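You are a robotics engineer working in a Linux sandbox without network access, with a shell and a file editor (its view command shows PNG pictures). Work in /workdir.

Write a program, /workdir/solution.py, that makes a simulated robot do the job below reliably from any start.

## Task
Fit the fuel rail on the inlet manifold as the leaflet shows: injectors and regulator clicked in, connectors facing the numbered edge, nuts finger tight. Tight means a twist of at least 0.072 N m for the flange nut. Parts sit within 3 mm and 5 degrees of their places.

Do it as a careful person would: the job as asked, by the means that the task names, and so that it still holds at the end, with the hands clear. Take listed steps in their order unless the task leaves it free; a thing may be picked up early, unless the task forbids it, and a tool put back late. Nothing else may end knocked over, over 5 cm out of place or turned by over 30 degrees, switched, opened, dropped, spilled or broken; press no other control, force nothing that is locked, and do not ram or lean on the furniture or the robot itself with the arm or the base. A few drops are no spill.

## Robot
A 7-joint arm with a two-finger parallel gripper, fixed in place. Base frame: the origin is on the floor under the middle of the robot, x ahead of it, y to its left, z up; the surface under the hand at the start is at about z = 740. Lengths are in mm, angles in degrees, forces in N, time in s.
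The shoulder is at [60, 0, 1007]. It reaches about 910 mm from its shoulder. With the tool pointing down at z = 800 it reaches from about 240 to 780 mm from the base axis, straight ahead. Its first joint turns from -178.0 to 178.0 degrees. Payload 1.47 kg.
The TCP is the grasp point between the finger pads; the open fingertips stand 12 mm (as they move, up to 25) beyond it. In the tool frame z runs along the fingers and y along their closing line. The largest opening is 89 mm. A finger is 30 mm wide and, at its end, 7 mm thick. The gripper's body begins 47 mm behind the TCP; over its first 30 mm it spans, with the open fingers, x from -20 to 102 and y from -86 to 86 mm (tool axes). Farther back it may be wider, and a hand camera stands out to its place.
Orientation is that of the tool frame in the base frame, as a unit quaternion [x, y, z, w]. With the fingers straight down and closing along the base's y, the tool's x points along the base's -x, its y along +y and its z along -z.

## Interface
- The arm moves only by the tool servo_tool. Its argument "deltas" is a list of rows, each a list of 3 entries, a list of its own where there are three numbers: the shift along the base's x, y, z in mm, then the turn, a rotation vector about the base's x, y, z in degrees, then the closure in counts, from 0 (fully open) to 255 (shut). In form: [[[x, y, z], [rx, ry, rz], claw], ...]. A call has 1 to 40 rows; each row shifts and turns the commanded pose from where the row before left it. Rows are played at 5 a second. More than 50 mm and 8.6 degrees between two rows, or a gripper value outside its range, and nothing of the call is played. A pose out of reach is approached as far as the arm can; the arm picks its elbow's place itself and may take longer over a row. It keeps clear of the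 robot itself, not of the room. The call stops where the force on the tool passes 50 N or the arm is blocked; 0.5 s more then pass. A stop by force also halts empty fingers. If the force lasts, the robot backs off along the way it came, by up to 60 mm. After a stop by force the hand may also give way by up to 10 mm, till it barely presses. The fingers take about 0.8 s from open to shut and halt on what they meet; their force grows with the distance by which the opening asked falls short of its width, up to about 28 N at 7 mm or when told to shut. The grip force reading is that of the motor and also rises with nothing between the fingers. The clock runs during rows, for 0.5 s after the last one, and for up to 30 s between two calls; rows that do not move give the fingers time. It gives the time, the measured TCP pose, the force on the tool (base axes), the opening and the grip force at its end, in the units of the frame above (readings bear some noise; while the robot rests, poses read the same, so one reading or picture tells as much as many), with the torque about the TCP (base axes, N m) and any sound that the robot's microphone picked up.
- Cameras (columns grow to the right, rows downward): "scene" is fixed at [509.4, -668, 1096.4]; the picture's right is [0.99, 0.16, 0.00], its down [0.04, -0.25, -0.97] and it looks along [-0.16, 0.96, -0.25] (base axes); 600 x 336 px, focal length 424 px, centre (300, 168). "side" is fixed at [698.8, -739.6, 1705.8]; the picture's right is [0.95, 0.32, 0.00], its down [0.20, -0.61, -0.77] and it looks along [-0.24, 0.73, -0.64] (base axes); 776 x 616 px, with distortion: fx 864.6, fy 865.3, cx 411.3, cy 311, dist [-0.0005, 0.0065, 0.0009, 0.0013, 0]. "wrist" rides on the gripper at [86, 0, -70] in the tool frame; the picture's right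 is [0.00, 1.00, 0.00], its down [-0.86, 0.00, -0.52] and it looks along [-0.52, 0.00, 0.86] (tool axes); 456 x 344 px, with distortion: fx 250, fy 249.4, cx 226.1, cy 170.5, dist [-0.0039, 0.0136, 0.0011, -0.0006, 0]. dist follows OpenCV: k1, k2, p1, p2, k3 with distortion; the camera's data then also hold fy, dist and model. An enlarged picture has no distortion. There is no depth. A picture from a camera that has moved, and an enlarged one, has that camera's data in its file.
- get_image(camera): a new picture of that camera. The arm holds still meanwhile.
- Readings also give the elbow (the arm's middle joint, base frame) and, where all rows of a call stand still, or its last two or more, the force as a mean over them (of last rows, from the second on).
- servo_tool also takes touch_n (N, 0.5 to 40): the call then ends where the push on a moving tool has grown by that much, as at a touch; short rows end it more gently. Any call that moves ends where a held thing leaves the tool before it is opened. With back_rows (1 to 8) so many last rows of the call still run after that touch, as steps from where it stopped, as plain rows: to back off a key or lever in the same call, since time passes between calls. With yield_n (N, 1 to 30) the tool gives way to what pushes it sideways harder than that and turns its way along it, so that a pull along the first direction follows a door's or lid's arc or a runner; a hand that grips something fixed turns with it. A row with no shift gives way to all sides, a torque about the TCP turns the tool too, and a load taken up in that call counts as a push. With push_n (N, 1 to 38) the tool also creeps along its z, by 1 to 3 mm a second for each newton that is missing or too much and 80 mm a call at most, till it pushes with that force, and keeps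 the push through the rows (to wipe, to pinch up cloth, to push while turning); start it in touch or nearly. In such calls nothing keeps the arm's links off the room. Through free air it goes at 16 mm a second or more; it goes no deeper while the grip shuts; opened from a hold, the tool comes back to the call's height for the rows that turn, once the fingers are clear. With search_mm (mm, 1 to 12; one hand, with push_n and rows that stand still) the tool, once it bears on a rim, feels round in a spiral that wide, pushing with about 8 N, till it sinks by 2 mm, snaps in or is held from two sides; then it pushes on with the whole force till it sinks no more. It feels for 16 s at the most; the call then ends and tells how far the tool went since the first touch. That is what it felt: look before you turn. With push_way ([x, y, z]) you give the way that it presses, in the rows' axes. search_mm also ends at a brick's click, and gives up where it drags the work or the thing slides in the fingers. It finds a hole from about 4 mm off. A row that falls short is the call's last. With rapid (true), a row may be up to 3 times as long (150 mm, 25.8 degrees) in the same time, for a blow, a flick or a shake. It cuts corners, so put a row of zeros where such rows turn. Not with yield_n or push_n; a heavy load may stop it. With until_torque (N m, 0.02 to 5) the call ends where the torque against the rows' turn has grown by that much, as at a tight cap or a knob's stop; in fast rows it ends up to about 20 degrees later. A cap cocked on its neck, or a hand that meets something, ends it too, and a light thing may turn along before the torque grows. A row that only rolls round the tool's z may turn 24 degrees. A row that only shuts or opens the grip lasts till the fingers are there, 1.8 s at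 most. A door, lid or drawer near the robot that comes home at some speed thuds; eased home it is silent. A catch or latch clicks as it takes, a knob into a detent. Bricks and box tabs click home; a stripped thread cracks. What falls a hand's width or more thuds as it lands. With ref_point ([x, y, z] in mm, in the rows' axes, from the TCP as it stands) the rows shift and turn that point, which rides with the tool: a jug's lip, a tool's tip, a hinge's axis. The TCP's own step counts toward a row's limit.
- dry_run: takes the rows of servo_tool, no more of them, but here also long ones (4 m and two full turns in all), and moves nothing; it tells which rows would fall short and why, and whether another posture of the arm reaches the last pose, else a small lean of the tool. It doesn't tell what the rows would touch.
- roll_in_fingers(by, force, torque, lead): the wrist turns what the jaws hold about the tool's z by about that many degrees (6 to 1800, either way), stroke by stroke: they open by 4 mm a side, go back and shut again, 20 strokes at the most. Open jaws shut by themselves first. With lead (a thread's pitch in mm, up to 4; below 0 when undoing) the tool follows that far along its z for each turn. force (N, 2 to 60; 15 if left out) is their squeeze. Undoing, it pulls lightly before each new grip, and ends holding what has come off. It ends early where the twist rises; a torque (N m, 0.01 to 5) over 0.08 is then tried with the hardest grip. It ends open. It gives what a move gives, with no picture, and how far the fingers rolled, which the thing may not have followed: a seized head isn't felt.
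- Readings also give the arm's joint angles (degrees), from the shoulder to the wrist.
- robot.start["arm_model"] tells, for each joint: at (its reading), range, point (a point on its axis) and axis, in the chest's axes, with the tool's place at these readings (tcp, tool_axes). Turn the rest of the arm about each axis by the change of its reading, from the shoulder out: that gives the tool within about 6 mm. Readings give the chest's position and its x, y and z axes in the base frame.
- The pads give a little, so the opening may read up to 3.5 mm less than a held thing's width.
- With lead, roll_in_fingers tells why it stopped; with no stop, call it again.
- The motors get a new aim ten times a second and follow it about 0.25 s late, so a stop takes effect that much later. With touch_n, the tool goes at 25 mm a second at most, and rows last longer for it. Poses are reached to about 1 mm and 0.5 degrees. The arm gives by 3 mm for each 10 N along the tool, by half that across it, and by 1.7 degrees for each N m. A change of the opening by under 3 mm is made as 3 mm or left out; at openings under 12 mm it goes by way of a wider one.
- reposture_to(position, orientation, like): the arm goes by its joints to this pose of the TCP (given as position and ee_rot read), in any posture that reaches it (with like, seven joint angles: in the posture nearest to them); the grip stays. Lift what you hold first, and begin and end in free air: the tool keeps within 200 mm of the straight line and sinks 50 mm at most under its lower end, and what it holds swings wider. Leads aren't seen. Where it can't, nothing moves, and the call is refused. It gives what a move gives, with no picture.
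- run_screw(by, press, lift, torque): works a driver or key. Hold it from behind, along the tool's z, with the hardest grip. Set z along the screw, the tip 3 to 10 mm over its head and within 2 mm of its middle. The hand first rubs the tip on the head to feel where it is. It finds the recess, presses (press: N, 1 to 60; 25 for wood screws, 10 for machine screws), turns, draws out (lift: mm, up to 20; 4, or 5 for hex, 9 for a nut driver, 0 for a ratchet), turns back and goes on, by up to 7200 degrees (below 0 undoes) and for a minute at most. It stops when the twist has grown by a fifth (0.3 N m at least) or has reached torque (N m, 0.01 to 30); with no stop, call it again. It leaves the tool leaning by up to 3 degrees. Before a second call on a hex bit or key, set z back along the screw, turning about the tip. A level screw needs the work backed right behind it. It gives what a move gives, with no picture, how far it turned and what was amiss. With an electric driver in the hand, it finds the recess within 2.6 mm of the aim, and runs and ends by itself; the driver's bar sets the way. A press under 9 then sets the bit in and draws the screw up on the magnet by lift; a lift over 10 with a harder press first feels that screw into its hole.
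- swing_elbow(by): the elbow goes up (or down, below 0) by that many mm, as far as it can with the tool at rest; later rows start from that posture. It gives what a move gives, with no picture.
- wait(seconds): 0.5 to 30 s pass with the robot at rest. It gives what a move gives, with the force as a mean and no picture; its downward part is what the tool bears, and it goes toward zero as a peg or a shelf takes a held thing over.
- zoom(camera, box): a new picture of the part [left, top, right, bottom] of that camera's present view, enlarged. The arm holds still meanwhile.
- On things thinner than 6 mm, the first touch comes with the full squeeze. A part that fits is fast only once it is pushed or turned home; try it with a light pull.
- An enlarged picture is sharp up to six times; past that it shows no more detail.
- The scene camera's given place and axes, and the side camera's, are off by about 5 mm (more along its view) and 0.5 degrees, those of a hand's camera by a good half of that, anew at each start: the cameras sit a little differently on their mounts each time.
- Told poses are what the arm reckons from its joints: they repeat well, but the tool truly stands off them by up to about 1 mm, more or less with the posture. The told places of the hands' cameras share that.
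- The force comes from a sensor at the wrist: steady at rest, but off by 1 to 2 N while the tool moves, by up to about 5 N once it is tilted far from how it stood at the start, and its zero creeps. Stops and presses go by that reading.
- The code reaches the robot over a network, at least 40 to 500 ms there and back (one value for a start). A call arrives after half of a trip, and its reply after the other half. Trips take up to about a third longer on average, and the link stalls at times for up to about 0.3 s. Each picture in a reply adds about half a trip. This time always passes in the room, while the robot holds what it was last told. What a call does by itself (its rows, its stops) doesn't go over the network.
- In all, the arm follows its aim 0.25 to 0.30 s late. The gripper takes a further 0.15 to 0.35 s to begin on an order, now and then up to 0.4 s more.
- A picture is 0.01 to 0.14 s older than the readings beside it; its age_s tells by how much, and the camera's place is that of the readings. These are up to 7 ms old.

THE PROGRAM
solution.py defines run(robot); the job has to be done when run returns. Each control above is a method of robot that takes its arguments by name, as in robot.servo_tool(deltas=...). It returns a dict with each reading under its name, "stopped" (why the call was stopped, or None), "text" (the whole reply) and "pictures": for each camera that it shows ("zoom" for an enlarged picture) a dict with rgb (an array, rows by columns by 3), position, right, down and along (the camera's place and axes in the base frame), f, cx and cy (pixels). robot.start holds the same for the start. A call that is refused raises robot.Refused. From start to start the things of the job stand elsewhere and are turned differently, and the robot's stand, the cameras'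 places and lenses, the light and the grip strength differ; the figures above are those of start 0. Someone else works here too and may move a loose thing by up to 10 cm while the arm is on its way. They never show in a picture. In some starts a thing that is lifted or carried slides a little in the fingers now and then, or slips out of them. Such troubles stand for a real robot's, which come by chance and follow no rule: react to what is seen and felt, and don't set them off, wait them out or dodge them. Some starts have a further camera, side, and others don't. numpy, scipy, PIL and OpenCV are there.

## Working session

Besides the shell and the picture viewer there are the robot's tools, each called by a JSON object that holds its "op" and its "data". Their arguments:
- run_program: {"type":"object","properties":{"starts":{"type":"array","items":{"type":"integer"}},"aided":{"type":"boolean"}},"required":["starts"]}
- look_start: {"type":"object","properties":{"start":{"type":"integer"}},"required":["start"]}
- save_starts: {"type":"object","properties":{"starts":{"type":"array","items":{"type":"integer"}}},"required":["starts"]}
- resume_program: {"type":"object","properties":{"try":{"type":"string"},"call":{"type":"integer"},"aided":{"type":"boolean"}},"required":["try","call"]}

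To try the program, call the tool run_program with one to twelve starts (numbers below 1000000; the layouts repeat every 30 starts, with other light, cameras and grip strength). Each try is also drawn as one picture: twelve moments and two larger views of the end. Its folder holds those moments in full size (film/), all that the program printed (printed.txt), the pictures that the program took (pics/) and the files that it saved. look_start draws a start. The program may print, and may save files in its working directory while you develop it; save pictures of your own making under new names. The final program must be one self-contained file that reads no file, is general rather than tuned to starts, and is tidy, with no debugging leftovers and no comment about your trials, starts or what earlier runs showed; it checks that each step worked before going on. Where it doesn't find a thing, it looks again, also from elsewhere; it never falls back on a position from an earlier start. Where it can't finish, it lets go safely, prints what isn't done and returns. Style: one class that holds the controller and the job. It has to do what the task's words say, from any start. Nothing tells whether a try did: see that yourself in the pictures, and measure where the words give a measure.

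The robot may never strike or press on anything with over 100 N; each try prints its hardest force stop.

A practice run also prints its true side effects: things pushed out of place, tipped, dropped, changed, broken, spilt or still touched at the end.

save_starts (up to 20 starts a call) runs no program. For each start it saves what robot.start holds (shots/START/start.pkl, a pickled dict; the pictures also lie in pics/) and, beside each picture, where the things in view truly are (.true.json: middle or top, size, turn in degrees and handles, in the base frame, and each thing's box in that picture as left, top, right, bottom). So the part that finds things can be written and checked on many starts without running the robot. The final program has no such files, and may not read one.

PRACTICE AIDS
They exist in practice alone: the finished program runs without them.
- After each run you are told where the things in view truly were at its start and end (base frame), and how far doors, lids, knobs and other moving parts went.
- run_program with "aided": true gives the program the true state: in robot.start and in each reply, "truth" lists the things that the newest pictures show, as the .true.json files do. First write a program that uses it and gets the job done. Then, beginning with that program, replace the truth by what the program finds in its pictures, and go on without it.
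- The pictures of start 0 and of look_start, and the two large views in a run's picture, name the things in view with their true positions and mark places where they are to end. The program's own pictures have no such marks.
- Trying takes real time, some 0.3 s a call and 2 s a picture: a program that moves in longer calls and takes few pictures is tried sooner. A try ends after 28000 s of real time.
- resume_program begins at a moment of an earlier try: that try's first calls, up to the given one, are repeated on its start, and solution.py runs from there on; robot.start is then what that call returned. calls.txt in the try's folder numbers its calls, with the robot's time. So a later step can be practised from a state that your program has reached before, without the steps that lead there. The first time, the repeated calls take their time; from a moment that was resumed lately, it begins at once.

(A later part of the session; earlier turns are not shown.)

```bash
cd /workdir; sed -n 420,800p job.py
```

```text
    for _ in range(2):
        profile = sample(light, view, centre + spokes[:, None] * (radius + steps)[:, None])
        rise = np.maximum(sign * np.gradient(profile, axis=1), 0)
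        rise = np.maximum(rise - rise.max(1, keepdims=True) / 2, 0) + 1e-9
        edges = rise @ steps / rise.sum(1)
        weights = np.ones(len(edges))
        for _ in range(8):
            answer = np.linalg.lstsq(design * weights[:, None], edges * weights, rcond=None)[0]
            errors = edges - design @ answer
            weights = 1 / np.sqrt(1 + (errors / 0.08) ** 2)
        centre, radius = centre + [answer[0], answer[1], 0], radius + answer[2]
    whole = sample(view.seen, view, centre + spokes * radius).mean() > 0.7
    return centre if whole and votes.max() > 0.2 and np.median(abs(errors)) < 0.15 else None


class FuelRailJob:
    """The controller and the job. A step that goes wrong raises RuntimeError and is tried again."""

    def __init__(self, robot):
        self.robot = robot
        self.arm = {key: np.array(value, float) for key, value in robot.start['arm_model'].items()}
        self.chest = np.array(robot.start['chest position'])
        self.shoulder = self.chest + self.arm['point'][0]
        self.lens = robot.start['pictures']['wrist']
        self.mount = np.eye(4)
        self.table = self.bench = self.manifold = self.held = None
        self.things, self.mirages, self.heard = [], [], []
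        self.claw = 0
        self.note(robot.start)

    # ------------------------------------------------------------ the arm and its room

    def note(self, reply):
        self.reply = reply
        self.tool = shift(*reply['position'])
        self.tool[:3, :3] = Rotation.from_quat(reply['ee_rot']).as_matrix()
        self.gap = reply['finger_gap']
        if reply.get('heard'):
            self.heard.append(str(reply['heard']))
        return reply['stopped']

    def bearing(self, point):
        return heading(point - self.shoulder)

    def polar(self, bearing, radius, height):
        """The shift to a point given around the arm's first joint."""
        angle = np.radians(bearing)
        return shift(self.shoulder[0] + radius * np.cos(angle), self.shoulder[1] + radius * np.sin(angle), height)

    def forward(self, joints):
        """Tool poses, joint points and joint axes for rows of joint angles."""
        link = np.tile(shift(*self.chest), (len(joints), 1, 1))
        points, axes = [], []
        for angles, point, axis in zip((joints - self.arm['at']).T, self.arm['point'], unit(self.arm['axis'])):
            points.append(apply(link, point))
            axes.append(link[:, :3, :3] @ axis)
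            link = link @ shift(*point) @ turn(*np.outer(axis, angles)) @ shift(*-point)
        return link @ frame(*self.arm['tool_axes'], self.arm['tcp']), np.stack(points, 1), np.stack(axes, 1)

    def solve(self, poses):
        """Joint angles with the elbow up, and how strained they are (infinite out of reach)."""
        joints = np.tile([0.0, 20, 0, 105, 0, 60, 0], (len(poses), 1))
        joints[:, 0] = self.bearing(poses[:, :3, 3])
        yaws = heading(np.stack([poses[:, 0, 0] - poses[:, 1, 1], poses[:, 1, 0] + poses[:, 0, 1]], -1))
        joints[:, 6] = wrap(joints[:, 0] - yaws)
        for step in range(24):
            tools, points, axes = self.forward(joints)
            error = np.hstack([(poses - tools)[:, :3, 3] / 300, np.radians(spin(tools, poses))])
            columns = np.concatenate([np.cross(axes, tools[:, None, :3, 3] - points) / 300, axes], 2)
            jacobian = np.swapaxes(columns, 1, 2)
            change = np.zeros_like(joints)
            change[:, 2] = -0.4 * np.radians(joints[:, 2]) * (step < 17)
            wanted = error[..., None] - jacobian @ change[..., None]
            change += (columns @ np.linalg.solve(jacobian @ columns + 1e-3 * np.eye(6), wanted))[..., 0]
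            joints += np.degrees(change / np.maximum(1, abs(change).max(1, keepdims=True) / 0.35))
        joints[:, 6] = wrap(joints[:, 6])
        elbow, roll, wrist, twist = joints[:, 3], abs(joints[:, 4]), joints[:, 5], abs(joints[:, 6])
        strain = 6 * (ramp(elbow, 135, 160) + ramp(elbow, 35, 15) + ramp(wrist, 45, 20) + ramp(roll, 60, 120))
        strain += 4 * ramp(twist, 130, 165) + twist / 90
        fine = (norm(error, axis=1) < 0.004) & (15 < elbow) & (elbow < 160) & (20 < wrist) & (wrist < 150)
        return joints, np.where(fine & (roll < 120) & (twist < 165), strain, np.inf)

    def room(self, points, radii, things):
        """How far each ball stays from the things, up to 30 mm."""
        flat, radii = points.reshape(-1, 3), np.broadcast_to(radii, points.shape[:-1]).ravel()
        room = np.full(len(flat), 30.0)
        for item in things:
            corners = apply(item.pose, CORNERS[item.kind])
            excess = np.maximum(corners.min(0) - flat, flat - corners.max(0)).max(1)
            near = np.flatnonzero(excess < radii + 30)
            for solid in SHAPES[item.kind] if len(near) else ():
                room[near] = np.minimum(room[near], distance(solid, item.pose, flat[near]) - radii[near])
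        return room.reshape(points.shape[:-1])

    def others(self, item):
        return [other for other in self.things if other is not item]

    def clearance(self, poses, gap, things, laden=False):
        """The room left around the hand, and if laden around what it holds, at each pose."""
        balls = hand_balls(gap)
        if laden and self.held:
            load = part_balls(self.held.kind)
            balls = np.vstack([balls, np.column_stack([apply(self.held.grip, load[:, :3]), load[:, 3]])])
        points = apply(poses, balls[:, :3])
        above = points[..., 2] - balls[:, 3] - TABLE + np.where(balls[:, 3] < 6, 8, 0)
        return np.minimum(self.room(points, balls[:, 3], things), above).min(1)

    def arm_clearance(self, joints):
        _, points, _ = self.forward(joints)
        centres = np.swapaxes(np.linspace(points[:, 3], points[:, 4], 6), 0, 1)
        return np.minimum(self.room(centres, 65, self.things), centres[..., 2] - 65 - TABLE).min(1)

    def rate(self, poses, gap, things, costs=0.0, most=40, laden=False):
        """What each pose costs for tight room and strain. The cheapest are judged, the rest cost infinity."""
        room = self.clearance(poses, gap, things, laden)
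        costs = np.where(room > 0.5, costs + 12 * ramp(room, 6, 0.5) + 2 * ramp(room, 20, 6), np.inf)
        order = np.argsort(costs)[:np.isfinite(costs).sum()]
        rated = np.full(len(poses), np.inf)
        for first in range(0, len(order), 100):
            batch = order[first:first + 100]
            joints, strain = self.solve(poses[batch])
            rated[batch] = np.where(self.arm_clearance(joints) > 10, costs[batch] + strain, np.inf)
            if np.isfinite(rated).sum() >= most:
                break
        return rated

    # ------------------------------------------------------------ moving

    def play(self, rows, **options):
        """Plays rows of (shift, turn) and tells why they stopped, if they did."""
        for first in range(0, len(rows), 40):
            deltas = [[np.float64(move).tolist(), np.float64(twist).tolist(), self.claw]
                      for move, twist in rows[first:first + 40]]
            stopped = self.note(self.robot.servo_tool(deltas=deltas, **options))
            if stopped:
                return stopped
        return None

    def follow(self, path, step=40.0, **options):
        rows, here = [], self.tool
        for goal in path:
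            move, twist = (goal - here)[:3, 3], spin(here, goal)
            count = int(max(norm(move) / step, norm(twist) / 8)) + 1
            rows += [(move / count, twist / count)] * count
            here = goal
        return self.play(rows + STILL, **options)

    def set_gap(self, gap):
        self.claw = int(np.clip(round(255 * (1 - gap / FULL_GAP)), 0, 255))
        self.play(STILL)

    def lower(self, depth, force, step=1.0):
        """Goes down until a touch of this force, and tells whether there was one."""
        count = int(np.ceil(abs(depth) / step))
        return self.play([(-UP * depth / count, 0 * UP)] * count + STILL, touch_n=force) is not None

    def rise(self, height):
        self.follow([shift(z=height) @ self.tool], step=15)

    def route(self, goal):
        """The shortest clear path to a pose, by way of raised poses where they are needed."""
        ends = []
        for end in (self.tool, goal):
            bearing = self.bearing(end[:3, 3])
            yaw = bearing - np.clip(self.solve(end[None])[0][0, 6], -120, 120)
            ends.append([end] + [shift(z=rise) @ end for rise in (25, 50, 90, 140, 200, 270)]
                        + [self.polar(bearing, 420, z) @ downward(yaw) for z in (920, 1000, 1090)])
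        stops = np.array(ends[0] + ends[1])
        joints, strain = self.solve(stops)
        start, finish = 0, len(ends[0])
        strain[[start, finish]] = 0
        gap = max(self.gap, self.held.width if self.held else 0)
        end_room = self.clearance(stops[[start, finish]], gap, self.things, True) - 2
        legs = {}

        def leg(a, b):
            if (a, b) not in legs:
                straight = norm(stops[a, :2, 3] - stops[b, :2, 3]) < 1 and norm(spin(stops[a], stops[b])) < 1
                count = int(max(abs(joints[a] - joints[b]).max() / 3, norm((stops[a] - stops[b])[:3, 3]) / 15)) + 2
                angles = np.linspace(joints[a], joints[b], count)
                path = self.forward(angles)[0]
                path[:, 2, 3] = np.linspace(stops[a, 2, 3], stops[b, 2, 3], count)
                path[-1] = stops[b]
                needed = np.full(count, 22.0)
                for end, room in zip((start, finish), end_room):
                    away = norm((path - stops[end])[:, :2, 3], axis=1) + abs(spin(path, stops[end])).max(1)
                    needed = np.minimum(needed, room + away / 6)
                clear = (self.clearance(path, gap, self.things, True) >= needed).all()
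                clear = clear and self.arm_clearance(angles).min() > 5
                legs[a, b] = None if not clear else path[-1:] if straight else path[::-2][::-1]
            return legs[a, b]

        usable = np.flatnonzero(np.isfinite(strain))
        chains = [(start, a, b, finish) for a in usable[usable < finish] for b in usable[usable >= finish]]
        for chain in sorted(chains, key=lambda c: norm(np.diff(stops[list(c), :3, 3], axis=0), axis=1).sum()):
            steps = [(a, b) for a, b in zip(chain, chain[1:]) if a != b]
            if all(leg(a, b) is not None for a, b in steps):
                return [pose for a, b in steps for pose in leg(a, b)]
        raise RuntimeError('no clear way for the hand')

    def travel(self, goal):
        stopped = self.follow(self.route(goal))
        if stopped:
            raise RuntimeError(f'stopped on the way: {stopped}')
        if abs(self.reply['joint angles'][2]) > 20:
            print('swing', self.reply['joint angles'], self.reply['time'], self.reply['position'])
            self.note(self.robot.swing_elbow(by=150))
            print('   to', self.reply['joint angles'], self.reply['time'], self.reply['position'])
        if norm((goal - self.tool)[:3, 3]) > 5 or norm(spin(self.tool, goal)) > 3:
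            raise RuntimeError('the arm fell short')

    def unwind(self):
        """Brings the arm to its plain posture, high over the table."""
        bearing = self.bearing(self.tool[:3, 3])
        goal = self.polar(bearing, 450, 1090) @ downward(bearing, 20)
        self.note(self.robot.reposture_to(position=goal[:3, 3].tolist(),
                                          orientation=Rotation.from_matrix(goal[:3, :3]).as_quat().tolist(),
                                          like=self.solve(goal[None])[0][0].tolist()))

    # ------------------------------------------------------------ seeing

    def picture(self, point=None, half=None):
        """A view from the wrist camera, enlarged to half mm around a point if one is given."""
        size = np.array(self.lens['rgb'].shape[1::-1], float)
        centre, extent = size / 2, size / 2
        if point is not None:
            local = apply(inv(self.tool @ CAMERA), point)
            extent = extent * np.clip(self.lens['f'] * half / local[2] / extent[1], 1 / 6, 1)
            centre = local[:2] / local[2] * self.lens['f'] + [self.lens['cx'], self.lens['cy']]
            centre = np.clip(centre, extent, size - extent)
        shot = self.robot.zoom(camera='wrist', box=[*map(float, centre - extent), *map(float, centre + extent)])
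        return self.develop(shot['pictures']['zoom'], self.tool, self.gap)

    def develop(self, picture, tool, gap):
        """A view: the picture's colour maps, its camera and where the hand doesn't cover it."""
        told = frame(picture['right'], picture['down'], picture['along'], picture['position'])
        view = Record(rgb=picture['rgb'], told=told, pose=told @ self.mount, f=picture['f'],
                      centre=np.array([picture['cx'], picture['cy']]),
                      seen=np.ones(picture['rgb'].shape[:2], np.float32))
        balls = hand_balls(gap)
        centres = apply(tool, balls[:, :3])
        depths = apply(inv(view.pose), centres)[:, 2]
        for pixel, depth, radius in zip(project(view, centres), depths, balls[:, 3]):
            if depth > 40 and radius < 20:
                cv2.circle(view.seen, np.int32(pixel).tolist(), int((radius + 5) * view.f / depth), 0, -1)
        view.open = view.seen
        if self.table is not None:
            view.maps = classify(view.rgb, self.table)
        return view

    def all_of(self, kind, fixed=False):
        return [item for item in self.things if item.kind == kind and item.fixed == fixed]

    def uncovered(self, view, kind):
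        """Where in the view a thing of this kind could show, and nothing known could be taken for it."""
        mask = view.seen.copy()
        for item in self.things:
            alike = ('block' in kind and 'block' in item.kind) or (kind in TINY) > (item.kind in TINY)
            for solid in SHAPES[item.kind] if item.fixed or item.kind != kind else ():
                corners = apply(item.pose, solid.corners)
                if alike or (item.fixed and (corners[:, 2].max() > TABLE + 30 or kind == 'leaflet')):
                    paint(mask, project(view, corners), 0)
        return cv2.erode(mask, np.ones((3, 3), np.uint8))

    def find_leaflet(self, views):
        """The leaflet stands behind the manifold, with paper inside its border and none outside."""
        edge = [(x, 0, 0) for x in range(-200, 201, 25)] + [(x, 0, z) for x in (-210, 210) for z in range(10, 150, 20)]
        inward = np.array([(0, 0, 1) if z == 0 else (-np.sign(x), 0, 0) for x, _, z in edge])
        inner = apply(turn(x=-30), edge + 7 * inward)
        outer = np.where(inward[:, 2:] > 0, np.array(edge) - [0, 9, 0], apply(turn(x=-30), edge - 9 * inward))
        x, y, yaw = np.array(list(product(range(-300, 301, 12), range(120, 381, 8), range(-45, 46, 3)))).T
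        poses = self.manifold.pose @ shift(x, y) @ turn(z=yaw)
        scores = np.zeros(len(poses))
        for view in views:
            view.open = self.uncovered(view, 'leaflet')
            signed = (view.maps['paper'] - 0.5) * view.open
            for batch in np.array_split(np.arange(len(poses)), 8):
                inside, outside = (sample(signed, view, apply(poses[batch], points)) for points in (inner, outer))
                scores[batch] += np.minimum(inside, -outside).sum(1) + (inside - outside).sum(1) / 2
        leaflet = thing('leaflet', poses[scores.argmax()], fixed=True)
        return fit(leaflet, views, (20, 20, 0.05, 0.01, 0.01, 10), reach=12, colours=['paper'])

    def in_sight(self, item, views):
        corners = apply(item.pose, CORNERS[item.kind])
        return np.max([sample(view.seen, view, corners) for view in views], axis=0).mean() > 0.9

    def search(self, kind, views, centre, half):
        """The things of a kind that the views show within a square, the likeliest first."""
        look = LOOKS[kind]
        step = float(np.clip(min(RADIUS[kind] / 10, half / 80), 1, 2.5))
        margin = int(2 * RADIUS[kind] / step) + 14
        grid = level_grid(np.array([centre[0], centre[1], TABLE + look.height]), half, step)
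        for view in views:
            view.open = self.uncovered(view, kind)
        maps = mosaic(views, [view.open for view in views], look.colours, grid)
        maps = {colour: np.pad(values, margin) for colour, values in maps.items()}
        main = maps[look.colours[0]]
        origin = grid[0, 0] - [margin * step, margin * step, look.height]
        poses = [turn(z=yaw) @ resting(kind, rest) for rest in look.rests for yaw in look.yaws]
        stencils = [stencil(kind, pose, step) for pose in poses]
        size = len(stencils[0][look.colours[0]]) // 2
        blur = min(RADIUS[kind] / 4, 20) / step
        seeds = cv2.GaussianBlur(main, (0, 0), blur) - cv2.blur(main, (int(10 * blur) | 1,) * 2)
        if self.bench is not None:
            on_bench = np.zeros_like(main)
            paint(on_bench, (self.bench - origin[:2]) / step, 1)
            seeds *= on_bench
        found = []
        for _ in range(look.tries):
            row, column = np.unravel_index(seeds.argmax(), seeds.shape)
            if seeds.max() < 0.15:
                break
            top, left = max(row - margin, 0), max(column - margin, 0)
            window = np.s_[top:row + margin + 1, left:column + margin + 1]
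            guesses = []
            for group in np.split(np.arange(len(poses)), len(look.rests)):
                matches = [cv2.minMaxLoc(sum(cv2.matchTemplate(maps[colour][window], weights, cv2.TM_CCORR)
                                             for colour, weights in stencils[i].items())) for i in group]
                best = np.argmax([match[1] for match in matches])
                _, score, _, (x, y) = matches[best]
                if score > 0.25:
                    item = thing(kind, shift(*origin + step * np.array([left + x + size, top + y + size, 0])) @ poses[group[best]])
                    item.match = score
                    guesses.append(fit(item, views, self.slack(kind, half), reach=np.clip(RADIUS[kind] / 8, 4, 20)))
            if guesses:
                item = max(guesses, key=lambda guess: evidence(guess, views))
                item.shade = shade(item, views)
                found.append(item)
                for solid, image in product(SHAPES[kind], (main, seeds)):
                    paint(image, (apply(item.pose, solid.corners) - origin)[:, :2] / step, 0)
            cv2.circle(seeds, (int(column), int(row)), int(3 * blur), 0, -1)
            if guesses and item.match > 0.6 and look.count == 1:
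                break
        return sorted(found, key=lambda item: -item.match)

    @staticmethod
    def slack(kind, half):
        if kind in ('injector', 'regulator'):
            return (10, 10, 3, 20, 20, 20) if half < 200 else (10, 10, 0.5, 3, 3, 20)
        return (20, 20, 0.05, 0.01, 0.01, 10)

    def outline_bench(self, views, centre):
        """The outline of the table, as the hull of the large patches of its colour."""
        grid = level_grid(np.array([centre[0], centre[1], TABLE]), 900, 4)
        bare = mosaic(views, [view.seen for view in views], ['table'], grid)['table']
        patches = cv2.morphologyEx(np.uint8(bare > 0.5), cv2.MORPH_OPEN, np.ones((3, 3), np.uint8))
        _, labels, stats, _ = cv2.connectedComponentsWithStats(patches)
        large = np.uint8((stats[labels, cv2.CC_STAT_AREA] > 600) & (labels > 0))
        self.bench = cv2.convexHull(np.float32(grid[cv2.dilate(large, np.ones((13, 13), np.uint8)) > 0][:, :2]))[:, 0]

    def scan(self, views, centre, half, kinds):
        """Brings the list of loose things up to date with what the views show."""
        for kind in kinds:
            found = [item for item in self.search(kind, views, centre, half) if self.believable(item, views)]
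            kept = [old for old in self.all_of(kind)
                    if not (self.in_sight(old, views) and abs(middle(old) - centre)[:2].max() < half - RADIUS[kind])
                    and all(norm(middle(old) - middle(item)) > RADIUS[kind] / 2 + 5 for item in found)]
            loose = LOOKS[kind].count - len(self.all_of(kind, fixed=True)) + (2 if kind in ('nut', 'spacer') else 0)
            self.things = [item for item in self.things if item.kind != kind or item.fixed] + (found + kept)[:loose]

    def believable(self, item, views):
        if item.kind in ('nut', 'spacer'):
            if (item.shade < 0.72) != (item.kind == 'spacer'):
                return False
            if any(kind == item.kind and norm(middle(item) - point) < 8 for kind, point in self.mirages):
                return False
        return item.match > 0.35 and item.score > 0.3 and self.in_sight(item, views)

    def look(self, point, half, attitude=None, sides=(0,), skip=None):
        """Enlarged views of a point from nearly above, if possible with the tool turned to this attitude.

        sides: for each view, the angle by which the camera stands to the side.
        """
        bearing = self.bearing(point)
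        attitudes = [downward(bearing + yaw, lean) for yaw in range(-135, 136, 45) for lean in (0, 15, 30)]
        costs = [12 + norm(spin(self.tool, pose)) / 30 for pose in attitudes]
        if attitude is not None:
            attitudes.append(frame(*attitude[:3, :3].T))
            costs.append(0)
        choices = list(product(range(len(attitudes)), (10, 17, 25, 32), (135, 160, 200, 250, 320)))
        index, angle, span = (np.array(column) for column in zip(*choices))
```

```bash
cd /workdir; sed -n 800,1160p job.py
```

```text
        index, angle, span = (np.array(column) for column in zip(*choices))
        turned = np.array(attitudes)[index]
        spread = np.degrees(np.arctan(0.7 * half / span))
        costs = np.array(costs)[index] + span / 40 + 40 * ramp(31 - angle + spread, 32, 42)
        costs += 20 * ramp(angle + spread, 42, 52)
        stations = []
        for side in sides:
            rays = unit(np.stack([-np.tan(np.radians(angle)), 0 * angle + np.tan(np.radians(side)), 1 + 0 * angle], 1))
            rays = (turned[:, :3, :3] @ rays[..., None])[..., 0]
            stations.append(shift(*(point - rays * span[:, None]).T) @ turned @ shift(*-CAMERA[:3, 3]))
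            sightline = point - rays[:, None] * np.arange(30, 135, 15)[:, None]
            costs += 20 * ramp(self.room(sightline, 0, self.others(skip)).min(1), half / 3, 0)
            costs += (np.degrees(np.arccos(-rays[:, 2])) / 10) ** 2 / len(sides)
            costs += np.where(self.clearance(stations[-1], self.gap, self.things, True) > 12, 0, np.inf)
        for poses in stations:
            costs = self.rate(poses, self.gap, self.things, costs, most=10)
        if not np.isfinite(costs.min()):
            raise RuntimeError('no place to look from')
        views = []
        for pose in sorted((poses[costs.argmin()] for poses in stations), key=lambda p: norm(p - self.tool)):
            self.travel(pose)
            views.append(self.picture(point, half))
        return views

    def find_ring(self, point, radius, attitude=None, sign=1, reach=6):
        view, = self.look(point, radius + reach + 6, attitude)
        centre = ring(view, point, radius, reach, sign)
        if centre is None:
            raise RuntimeError('a hole or a stud is not where it was expected')
        return centre

    def find_manifold(self):
        """Sweeps the camera round, first toward the front, until the blue plate is in sight."""
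        start = self.bearing(self.tool[:3, 3])
        views = []
        for swing in (0, 35, 70, -35, 105, -70, 140):
            bearing = start - np.copysign(1, start) * swing
            self.travel(self.polar(bearing, 460, 1085) @ downward(bearing, 28))
            views.append(self.picture())
            self.table = table_colour([view.rgb for view in views])
            for view in views:
                view.maps = classify(view.rgb, self.table)
            for item in self.search('manifold', views, self.shoulder, 850):
                facing = item.pose[:3, 1] @ unit(item.pose[:3, 3] - self.shoulder)
                if item.match > 0.45 and facing > 0.4:
                    item.fixed = True
                    self.manifold, self.things = item, [item]
                    return
        raise RuntimeError('the manifold is not in sight')

    def calibrate(self):
        """Finds how the camera sits on the hand, and the manifold's place, from its bosses and studs."""
        views = []
        for x, yaws in ((-70, (0, 100, 200)), (70, (160, 60, -20))):
            for yaw in yaws:
                self.travel(self.manifold.pose @ shift(x, -15, 215) @ downward(yaw))
                views.append(self.picture())
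        first = self.manifold.pose

        def poses(values):
            return shift(*values[:3]) @ turn(*values[3:6]), first @ shift(*values[6:9]) @ turn(z=values[9])

        def misses(values):
            mount, manifold = poses(values)
            pairs = [(apply(inv(told @ mount) @ manifold, mark), ray) for told, mark, ray in sightings]
            return np.concatenate([(local - ray * local[2])[:2] for local, ray in pairs]
                                  + [values / [20, 20, 20, 2, 2, 2, 50, 50, 3, 20]])

        values = np.zeros(10)
        for reach, marks in ((12, [(b, 7.5, 1) for b in BOSSES]),
                             (2, [(b, 7.5, 1) for b in BOSSES] + [(s, 3, -1) for s in STUDS])):
            sightings = []
            for view, (mark, radius, sign) in product(views, marks):
                centre = ring(view, apply(self.manifold.pose, mark), radius, reach, sign)
                if centre is not None:
                    local = apply(inv(view.pose), centre)
                    sightings.append((view.told, mark, local / local[2]))
            if len(sightings) < 8:
                raise RuntimeError('the bosses are not in sight')
            result = least_squares(misses, values, loss='soft_l1', f_scale=0.3)
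            values = result.x
            self.mount, self.manifold.pose = poses(values)
            for view in views:
                view.pose = view.told @ self.mount
        if np.median(abs(result.fun)) > 0.6:
            raise RuntimeError('the bosses do not match the manifold')

    def survey(self, swing=0):
        """Looks over the whole table and lists all that lies on it."""
        centre = self.manifold.pose[:3, 3]
        stations = [(side, 580, 1060, 31) for side in (-48, -16, 16, 48)] + [(side, 390, 1060, 24) for side in (42, 0, -42)]
        mirror = 1 if wrap(self.bearing(self.tool[:3, 3]) - self.bearing(centre)) < 0 else -1
        views = []
        for side, radius, height, lean in stations:
            bearing = self.bearing(centre) + mirror * side + swing
            self.travel(self.polar(bearing, radius, height) @ downward(bearing, lean))
            views.append(self.picture())
        self.outline_bench(views, centre)
        self.things = [item for item in self.things if item.fixed and item.kind != 'leaflet']
        self.things.append(self.find_leaflet(views))
        self.scan(views, centre, 750, list(LOOKS)[1:])

    def examine(self, part, attitude):
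        """Measures a part closely from two sides. Returns it, or None if it isn't there."""
        if part.kind == 'rail':
            views = [self.look(apply(part.pose, tab), 60, attitude, skip=part)[0] for tab in TABS]
            views[0].open, views[1].open = views[0].seen, views[1].seen
            fit(part, views, (10, 10, 0.3, 0.3, 0.3, 5))
            holes = [ring(view, apply(part.pose, tab), 5.15, 3) for view, tab in zip(views, TABS)]
            if holes[0] is None or holes[1] is None:
                return None
            part.pose = shift(*(holes[0] + holes[1]) / 2) @ turn(z=heading(holes[1] - holes[0])) @ shift(*-np.mean(TABS, 0))
            return part
        centre = middle(part)
        views = self.look(centre, RADIUS[part.kind] + 16, attitude, (-15, 15), part)
        if part.fixed:
            for view in views:
                view.open = view.seen
            return part if fit(part, views, (5, 5, 3, 5, 5, 30)).score > 0.4 else None
        found = [item for item in self.search(part.kind, views, centre, RADIUS[part.kind] + 25)
                 if self.believable(item, views) and norm(middle(item) - centre) < 20]
        if not found:
            return None
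        part.pose = min(found, key=lambda item: norm(middle(item) - centre)).pose
        return part

    # ------------------------------------------------------------ planning grips

    def grips(self, part, upright=False):
        """Ways to take a part, the best first. upright: only with the tool along its axis."""
        choices = []
        for point, directions, width, cost in PINCHES[part.kind]:
            centre = apply(part.pose, point)
            tools, costs = [], []
            for closing in np.array(directions) @ part.pose[:3, :3].T:
                if abs(closing[2]) > (0.5 if len(directions) == 2 else 0.14):
                    continue
                down = unit(closing * closing[2] - UP)
                if upright:
                    down = -part.pose[:3, 2]
                    if abs(down @ closing) > 0.1:
                        continue
                base = frame(np.cross(closing, down), closing, down, centre)
                lean, across, depth = np.array(list(product(
                    [0] if upright else (0, -15, 15, -30, 30, -42, 42, -50, 50, -58, 58),
                    [0] if upright else (0, -5, 5, -9, 9), (3.5, 4.5, 6, 9, 13)))).T
                tools.append(base @ turn(y=lean) @ shift(across, 0, depth - fingertip(width)))
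                costs.append(cost + 12 * abs(closing[2]) + abs(lean) / 30 + abs(across) / 10
                             + 8 * ramp(np.minimum(depth, 15 - abs(across)), 7, 3) + depth / 20)
            if not tools:
                continue
            tools, costs = np.concatenate(tools), np.concatenate(costs)
            tips = [(x, y, fingertip(width)) for x in (-14, 14) for y in (-width / 2 - 7, width / 2 + 7)]
            fine = apply(tools, tips)[..., 2].min(1) > TABLE + (2.4 if part.kind == 'nut' else 1.8)
            tools, costs = tools[fine], costs[fine]
            balls = hand_balls(width)
            fine = self.room(apply(tools, balls[:, :3]), balls[:, 3], [part]).min(1) > -1.9
            tools, costs = tools[fine], costs[fine]
            for spare, extra in ((14, 0), (7, 5)):
                rated = self.rate(tools, min(width + spare, FULL_GAP), self.others(part), costs + extra, most=150)
                choices += [Record(tool=tools[i], centre=centre, width=width, gap=width + spare, cost=rated[i])
                            for i in np.flatnonzero(np.isfinite(rated))]
        return sorted(choices, key=lambda grip: grip.cost)

    def pair(self, part, grips, places, costs=0.0):
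        """The best grip with which the part can also be put at one of these places, or None."""
        best, tried = None, []
        for grip in grips:
            if len(tried) == 24 or (best and grip.cost > best.cost - 3):
                break
            if any(norm(spin(grip.tool, other.tool)) < 7 and grip.width == other.width for other in tried):
                continue
            tried.append(grip)
            rated = grip.cost + self.rate(places @ inv(part.pose) @ grip.tool, grip.gap, self.others(part), costs, 10)
            if np.isfinite(rated.min()) and (best is None or rated.min() < best.cost):
                best = Record(part=part, grip=grip, place=places[rated.argmin()], cost=rated.min(), aside=False)
        return best

    def free_places(self, part):
        """Poses on bare table where the part would be easy to take, and their costs."""
        side, radius, yaw = np.array(list(product(range(-66, 67, 6), range(300, 641, 40), range(0, 360, 30)))).T
        bearing = self.bearing(self.manifold.pose[:3, 3]) + side
        centre = middle(part)
        places = self.polar(bearing, radius, 0) @ turn(z=yaw) @ shift(-centre[0], -centre[1], 0) @ part.pose
        places = shift(z=TABLE - apply(part.pose, CORNERS[part.kind])[:, 2].min()) @ places
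        balls = part_balls(part.kind)
        points = apply(places, balls[:, :3])
        edges = unit(np.roll(self.bench, -1, 0) - self.bench)
        inward = np.column_stack([-edges[:, 1], edges[:, 0]])
        inside = (points[..., :2] @ inward.T - (self.bench * inward).sum(1)).min((1, 2)) > 75
        wide = self.room(points, balls[:, 3] + (10 if part.kind == 'rail' else 40), self.others(part)).min(1)
        costs = 20 * ramp(wide, 30, 0) + norm(points.mean(1) - centre, axis=1) / 100 + abs(radius - 480) / 40
        if abs(part.pose[2, 2]) < 0.9:
            costs += 15 * ramp(abs(abs(wrap(heading(places[:, :3, 2]) - bearing)) - 110), 20, 50)
        best = np.argsort(np.where(inside & (wide > 0), costs, np.inf))[:min(150, (inside & (wide > 0)).sum())]
        return places[best], costs[best]

    def plan_aside(self, part):
        places, costs = self.free_places(part)
        plan = self.pair(part, self.grips(part), places, costs) if len(places) else None
        if plan:
            plan.aside, plan.cost = True, plan.cost / 2 + 30
        return plan

    def plan(self, part, places):
        """How to bring a part to one of the places: at once, or by first laying it aside."""
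        plan = self.pair(part, self.grips(part, upright=part.fixed or part.kind in ('spacer', 'nut', 'rail')), places)
        if part.fixed or (plan and plan.cost < 30):
            return plan
        return min(filter(None, (plan, self.plan_aside(part))), key=lambda p: p.cost, default=None)

    # ------------------------------------------------------------ handling

    def take(self, part, grip):
        self.set_gap(grip.gap)
        self.travel(shift(z=40) @ grip.tool)
        self.follow([shift(z=22) @ grip.tool], step=10, touch_n=5)
        self.follow([grip.tool], step=3, touch_n=4)
        if norm((grip.tool - self.tool)[:3, 3]) > 2.5:
            raise RuntimeError(f'the fingers met something beside the {part.kind}')
        self.set_gap(0)
        if abs(self.gap - grip.width) > 3:
            self.set_gap(grip.gap)
            raise RuntimeError(f'the fingers missed the {part.kind}')
        slip = apply(inv(grip.tool), self.tool[:3, 3]) * [1, 0, 1]
        self.held = Record(kind=part.kind, grip=shift(*-slip) @ inv(grip.tool) @ part.pose, home=part.pose,
                           width=self.gap, opening=grip.gap)
        self.things = self.others(part)

    def tool_for(self, place):
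        return place @ inv(self.held.grip)

    def check_hold(self):
        if self.gap < self.held.width - 4:
            kind, self.held = self.held.kind, None
            raise RuntimeError(f'the {kind} slipped out')

    def release(self, fixed=False):
        item = thing(self.held.kind, self.tool @ self.held.grip, fixed)
        self.set_gap(self.held.opening)
        self.held = None
        self.things.append(item)
        self.rise(45)
        return item

    def put_down(self, place):
        self.travel(shift(z=30) @ self.tool_for(place))
        self.check_hold()
        if self.follow([shift(z=8) @ self.tool_for(place)], step=5, touch_n=4) is None:
            self.lower(12, 3)
        return self.release()

    def insert(self, place, depth):
        """Lowers the held part by depth into or onto its place, and feels round where it meets the rim."""
        goal = self.tool_for(place)
        self.travel(shift(z=depth + 20) @ goal)
        self.check_hold()
        for x, y in PECKS:
            self.follow([shift(x, y, depth + 2.5) @ goal], step=5, touch_n=5)
            if not self.lower(7, 3):
                self.lower(depth, 3, step=1.5)
            self.check_hold()
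            if self.tool[2, 3] < goal[2, 3] + min(depth / 2, 6):
                return
            self.rise(3.5)
        raise RuntimeError(f'the {self.held.kind} did not go into its place')

    def fetch(self, kind, places):
        """Picks up a part in a grip that serves for one of the places, and returns that place."""
        for _ in range(6):
            plans = [self.plan(part, places) for part in self.all_of(kind)]
            plan = min(filter(None, plans), key=lambda p: p.cost, default=None)
            if plan is None:
                raise RuntimeError(f'no {kind} can be taken')
            self.set_gap(FULL_GAP)
            part = self.examine(plan.part, plan.grip.tool)
            if part is None:
                self.mirages.append((kind, middle(plan.part)))
                raise RuntimeError(f'the {kind} is not where it was seen')
            plan = self.plan(part, places)
            if plan is None:
                continue
            self.take(part, plan.grip)
            self.rise(40)
            if not plan.aside:
                return plan.place
            self.put_down(plan.place)
        raise RuntimeError(f'the {kind} does not come to lie where it can be taken')

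    def stand_up(self, kind, depth):
        """Stands a lying part in a hole of its block, so that it can be taken from above."""
        block, = self.all_of(kind + ' block')
        holes, radius = HOLES[block.kind]
        view, = self.look(middle(block) + 11 * UP, RADIUS[block.kind] * 0.8, skip=block)
        holes = [ring(view, hole, radius, 12) for hole in apply(block.pose, holes)]
        holes = [hole for hole in holes if hole is not None]
        if not holes:
            raise RuntimeError(f'the {block.kind} is not where it was seen')
        places = np.concatenate([shift(*hole - depth * UP) @ turn(z=np.arange(0, 360, 15)) for hole in holes])
        if kind == 'injector':
            places = places[np.isfinite(self.rate(places @ shift(z=57) @ downward(90), 35, self.things, most=100))]
        self.insert(self.fetch(kind, places), depth)
        return self.release(fixed=True)

    def retake(self, part, places):
        """Takes a standing part from above, in a grip that serves for one of the places."""
        for _ in range(2):
            plan = self.plan(part, places)
            if plan is None:
                raise RuntimeError(f'the standing {part.kind} cannot be taken')
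            if _ == 0:
                self.set_gap(FULL_GAP)
                if self.examine(part, plan.grip.tool) is None:
                    self.things = self.others(part)
                    raise RuntimeError(f'the {part.kind} does not stand where it was put')
        self.take(part, plan.grip)
        return plan.place

    def click(self):
        self.heard.clear()
        self.play(STILL * 20, push_n=21, yield_n=4)
        print('click', self.heard, self.reply['text'])
        self.play(STILL * 3)
        self.lower(-7, 3)
        print('pull', self.reply['text'])

    # ------------------------------------------------------------ the job

    def on_manifold(self, point, yaws=0.0):
        return self.manifold.pose @ shift(*point) @ turn(z=yaws)

    def fit_injector(self, boss):
        seat = self.on_manifold(boss - 12.3 * UP)
        self.retake(self.stand_up('injector', 12), seat[None])
        self.rise(35)
        seat[:2, 3] = self.find_ring(apply(self.manifold.pose, boss), 7.5, self.tool_for(seat))[:2]
        self.insert(seat, 12.3)
        self.click()
        self.release(fixed=True)

    def fit_spacer(self, stud):
        seat = self.fetch('spacer', self.on_manifold([*stud[:2], POST_TOP], np.arange(0, 360, 30)))
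        seat[:2, 3] = self.find_ring(apply(self.manifold.pose, stud), 3, self.tool_for(seat), -1, 3)[:2]
        self.insert(seat, stud[2] - POST_TOP)
        self.release(fixed=True)

    def run(self):
        self.unwind()
        self.find_manifold()
        self.calibrate()
        self.survey()
        for boss in BOSSES:
            self.fit_injector(boss)
        for stud in STUDS:
            self.fit_spacer(stud)


def run(robot):
    FuelRailJob(robot).run()
```

```bash
cd /workdir; cat harness.py vw.py t_sv.py t_see.py lay.py; cat solution.py
```

```text
import sys,time,pickle,traceback,os
sys.path.insert(0,'/workdir')
import numpy as np, cv2, job
from job import *
from t_see import draw,terr
def r1(x): return np.round(np.asarray(x,float),1).tolist()
def desc(t):
    return f"{t.kind}@{r1(middle(t))} ax{np.round(t.pose[:3,2],2).tolist()} yaw{heading(t.pose[:3,0]):.1f} m{getattr(t,'match',0):.2f} s{t.score:.2f}"+(f" sh{t.shade:.2f}" if t.kind in('nut','spacer') and hasattr(t,'shade') else '')
class Spy:
    def __init__(s,r): s.r=r; s.n=0; s.start=r.start; s.Refused=r.Refused; s.truth=None
    def __getattr__(s,k):
        f=getattr(s.r,k)
        def g(**kw):
            s.n+=1; o=f(**kw)
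            if o.get('truth'): s.truth=o['truth']
            return o
        return g
class Dbg(FuelRailJob):
    def log(s,*a): print(f"[{s.robot.n} {s.reply['time']:.0f}s]",*a,flush=True)
    def setup(s): s.views=[]; s.depth=0; s.t0=time.time()
    def develop(s,p,tool,gap):
        v=super().develop(p,tool,gap); s.views.append(dict(pic={k:p[k] for k in ('rgb','right','down','along','position','f','cx','cy')},tool=tool,gap=gap,n=s.robot.n,truth=s.robot.truth,things=pickle.dumps(s.things),held=pickle.dumps(s.held))); return v
    def note(s,r):
        o=super().note(r)
        if o or r.get('heard') or any('reach' in k for k in r): s.log('   !',o,r.get('heard'),[k for k in r if 'reach' in k],r['position'],'F',r['contact_force'],'gap',r['finger_gap'])
        return o
    def travel(s,g):
        try: super().travel(g)
        finally:
            q=s.solve(s.tool[None])[0][0]; d=np.array(s.reply['joint angles'])-q
            if abs(d).max()>25: s.log('   posture',r1(s.reply['joint angles']),r1(q))
    def state(s): return {k:getattr(s,k) for k in ('things','mount','table','bench','manifold','held','claw','mirages','arm','chest','shoulder','lens')}
    def snap(s): pickle.dump(s.state(),open(f'state_{s.robot.n}.pkl','wb'))
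    def dump(s):
        pickle.dump(dict(views=s.views,**s.state()),open('views.pkl','wb')); print('real',round(time.time()-s.t0),'calls',s.robot.n,'pics',len(s.views),'cpu',round(time.process_time()))
def wrap_(name,after=None,snap=False):
    if not hasattr(FuelRailJob,name): return
    def f(s,*a,**k):
        if snap: s.snap(); s.log('>>',name,*[r1(x) if isinstance(x,np.ndarray) and x.ndim==1 else x for x in a if isinstance(x,str) or (isinstance(x,np.ndarray) and x.ndim==1)])
        o=getattr(FuelRailJob,name)(s,*a,**k)
        if after: s.log(name,after(s,o,*a))
        return o
    setattr(Dbg,name,f)
wrap_('find_manifold',lambda s,o:desc(s.manifold))
wrap_('calibrate',lambda s,o:(r1(s.mount[:3,3]),np.round(spin(np.eye(4),s.mount),2).tolist(),r1(s.manifold.pose[:3,3]),r1(heading(s.manifold.pose[:3,0]))))
wrap_('survey',lambda s,o,*a:''.join('\n      '+desc(t) for t in s.things if not t.fixed))
wrap_('examine',lambda s,o,*a:o and desc(o))
wrap_('find_ring',lambda s,o,p,*a:r1(o-p))
wrap_('take',lambda s,o,p,g:f'{p.kind} gap {s.gap} w {g.width} cost {g.cost:.1f} z {np.round(g.tool[:3,2],2).tolist()} err {r1((s.tool-g.tool)[:3,3])}')
wrap_('insert',lambda s,o,p,d:r1((s.tool@s.held.grip-p)[:3,3]))
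wrap_('put_down',lambda s,o,p:r1((o.pose-p)[:3,3]))
for n in ('fit_injector','fit_spacer','fit_rail','fit_nut','fit_regulator'): wrap_(n,None,True)
def make(robot,state=None):
    sp=Spy(robot)
    if state is None:
        J=Dbg.__new__(Dbg); J.setup(); J.__init__(sp)
    else:
        J=Dbg.__new__(Dbg); J.setup(); J.robot=sp; J.__dict__.update(pickle.load(open('/workdir/runs/'+state,'rb'))); J.heard=[]
        sp.n=int(state.split('_')[-1][:-4]); J.note(sp.wait(seconds=.5))
    return J
def guard(J,f):
    try: f()
    except Exception: traceback.print_exc(file=sys.stdout)
    finally: J.dump()
import sys,glob
from t_see import *
from t_cls import cls
def loadrun(run):
    D=pickle.load(open(sorted(glob.glob(f'/workdir/runs/{run}*/views.pkl'),key=len)[0],'rb'))
    J=FuelRailJob.__new__(FuelRailJob);J.__dict__.update({k:v for k,v in D.items() if k!='views'});J.heard=[]
    return J,D['views']
def view(J,d):
    v=J.develop(d['pic'],d['tool'],d['gap']);return v
def truthof(d):
    T=d['truth'];return T['things'] if isinstance(T,dict) else T
if __name__=='__main__':
    J,V=loadrun(sys.argv[1]);idx=eval(sys.argv[2]);mode=sys.argv[5] if len(sys.argv)>5 else 'o';ims=[]
    print(len(V),[(i,V[i]['n']) for i in idx])
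    for i in idx:
        v=view(J,V[i]);j=i%len(V)
        th=pickle.loads(V[j+1]['things']) if j+1<len(V) else J.things
        if 'f' in mode: th=J.things
        if 'o' in mode or 'f' in mode: ims.append(draw(v,[t for t in th if t.kind!='manifold' or 'm' in mode]))
        if 'r' in mode: ims.append(np.clip(255*(v.rgb/255.)**.75,0,255).astype(np.uint8))
        if 'c' in mode: ims.append(cls(v))
    mont(ims,'v/a.png',int(sys.argv[3]),float(sys.argv[4]))
from vw import *
from harness import desc
import glob,os
def check(run,show=False):
    J,V=loadrun(run);k=[i for i,d in enumerate(V) if abs(d['tool'][2,3]-1060)<3 and d['pic']['f']<300][:7]
    W=[view(J,V[i]) for i in k];T={(t['name'],tuple(t['centre'])):t for i in k for t in truthof(V[i])}.values();T=list(T)
    J.things=[J.manifold];t0=time.time();J.mirages=[]
    J.outline_bench(W,J.manifold.pose[:3,3]);J.things.append(J.find_leaflet(W));J.scan(W,J.manifold.pose[:3,3],750,list(LOOKS)[1:])
    o=[]
    for kind in ['leaflet']+list(LOOKS)[1:]:
        L=[t for t in J.things if t.kind==kind]
        o.append(kind[:3]+' '+' '.join(f"{terr(t,T):.0f}({getattr(t,'match',0)*10:.0f}{t.score*10:.0f}"+(f",{t.shade:.1f}" if kind in TINY else '')+')' for t in L)+(' MISSING' if sum(terr(t,T)<10 for t in L)<(LOOKS[kind].count if kind in LOOKS else 1) else ''))
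    print(run,f'{time.time()-t0:.0f}s',' | '.join(o),flush=True)
    return J,W
if __name__=='__main__':
    R=[os.path.basename(p) for a in sys.argv[1:] for p in sorted(glob.glob(f'runs/{a}*'))]
    for r in R: J,W=check(r+'/../'+r if 0 else r)
    mont([draw(v,J.things[1:]) for v in W],'v/a.png',4,1)
import pickle,sys,time,numpy as np,cv2
from job import *
from mont import mont
def undist(p):
    if 'dist' not in p: return p
    K=np.array([[p['f'],0,p['cx']],[0,p['fy'],p['cy']],[0,0,1]]);K2=K.copy();K2[1,1]=p['f']
    q=dict(p);q['rgb']=cv2.undistort(p['rgb'],K,np.array(p['dist']),None,K2);return q
def toolof(p):
    T=np.eye(4);T[:3,:3]=p['R'];T[:3,3]=p['tcp'];return T
def draw(view,things,k=1):
    im=cv2.resize(view.rgb,None,fx=k,fy=k,interpolation=cv2.INTER_CUBIC); im=np.clip(255*(im/255.)**.75,0,255).astype(np.uint8)
    for t in things:
        for s in SHAPES[t.kind]:
            P=apply(t.pose,s.corners)
            if apply(inv(view.pose),P)[:,2].min()<10: continue
            uv=(project(view,P)+.5)*k-.5
            cv2.polylines(im,[cv2.convexHull(np.int32(uv*8))],True,(255,0,255) if t.kind=='nut' else (255,255,0),1,cv2.LINE_AA,3)
    return im
NAMES={'injector':'fuel injector','rail':'fuel rail','regulator':'pressure regulator','nut':'flange nut','spacer':'rail spacer','leaflet':'fuel rail leaflet'}
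def terr(t,T):
    c=apply(t.pose,(CORNERS[t.kind].min(0)+CORNERS[t.kind].max(0))/2)
    L=[x for x in T if x['name']==NAMES.get(t.kind,t.kind)]
    return min([norm(c[:2]-x['centre'][:2]) for x in L],default=-1)
if __name__=='__main__':
  ims=[]
  for s in eval(sys.argv[1]):
    S=pickle.load(open(f'runs/009_start{s}/shots.pkl','rb'))[::2]
    T=sum([p['truth']['things'] if isinstance(p['truth'],dict) else p['truth'] for p in S],[])
    J=FuelRailJob(None);J.table=table_colour([p['rgb'] for p in S])
    V=[J.develop(undist(p),toolof(p),p['gap']) for p in S]
    c=S[1]['tcp'];J.outline_bench(V,c)
    print('start',s)
    for kind in LOOKS:
        t0=time.time();F=J.search(kind,V,c,700)
        print('  ',kind,f'{time.time()-t0:.1f}s',[(round(t.match,2),round(t.score,2),round(float(terr(t,T))))+((round(float(t.shade),2),) if kind in ('nut','spacer') else ()) for t in F])
        F=F[:LOOKS[kind].count]
        if kind=='manifold': F[0].fixed=True
        if kind!='spacer': J.things+=F
    ims+=[draw(v,J.things) for v in V[::-1]]
  mont(ims,'v/a.png',3,1.2)
import json,pickle,numpy as np
def truth(s):
    T={}
    for c in ['scene','wrist','side']:
        for t in json.load(open(f'/workdir/shots/{s}/pics/000_{c}.true.json'))['things']: T[(t['name'],tuple(t['centre']))]=t
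    return [t for k,t in sorted(T.items())]
def start(s): return pickle.load(open(f'/workdir/shots/{s}/start.pkl','rb'))
import sys; sys.path.insert(0,'/workdir')
from dev import *
def run(robot):
    d=Dev.__new__(Dev); d.r=robot; d.claw=255; d.shots=[]; d.take(robot.wait(seconds=0.5)); d.sync(); brief(d,'s')
    for k in range(9):
        d.move(d.cp+[0,0,6],hold=2); brief(d,k); print(d.last['stopped'])
        if k in (0,2,4,5,6,8) or d.last['stopped']: d.aim(d.p-[0,0,30],45)
        if d.last['stopped']: break
    d.save()
```

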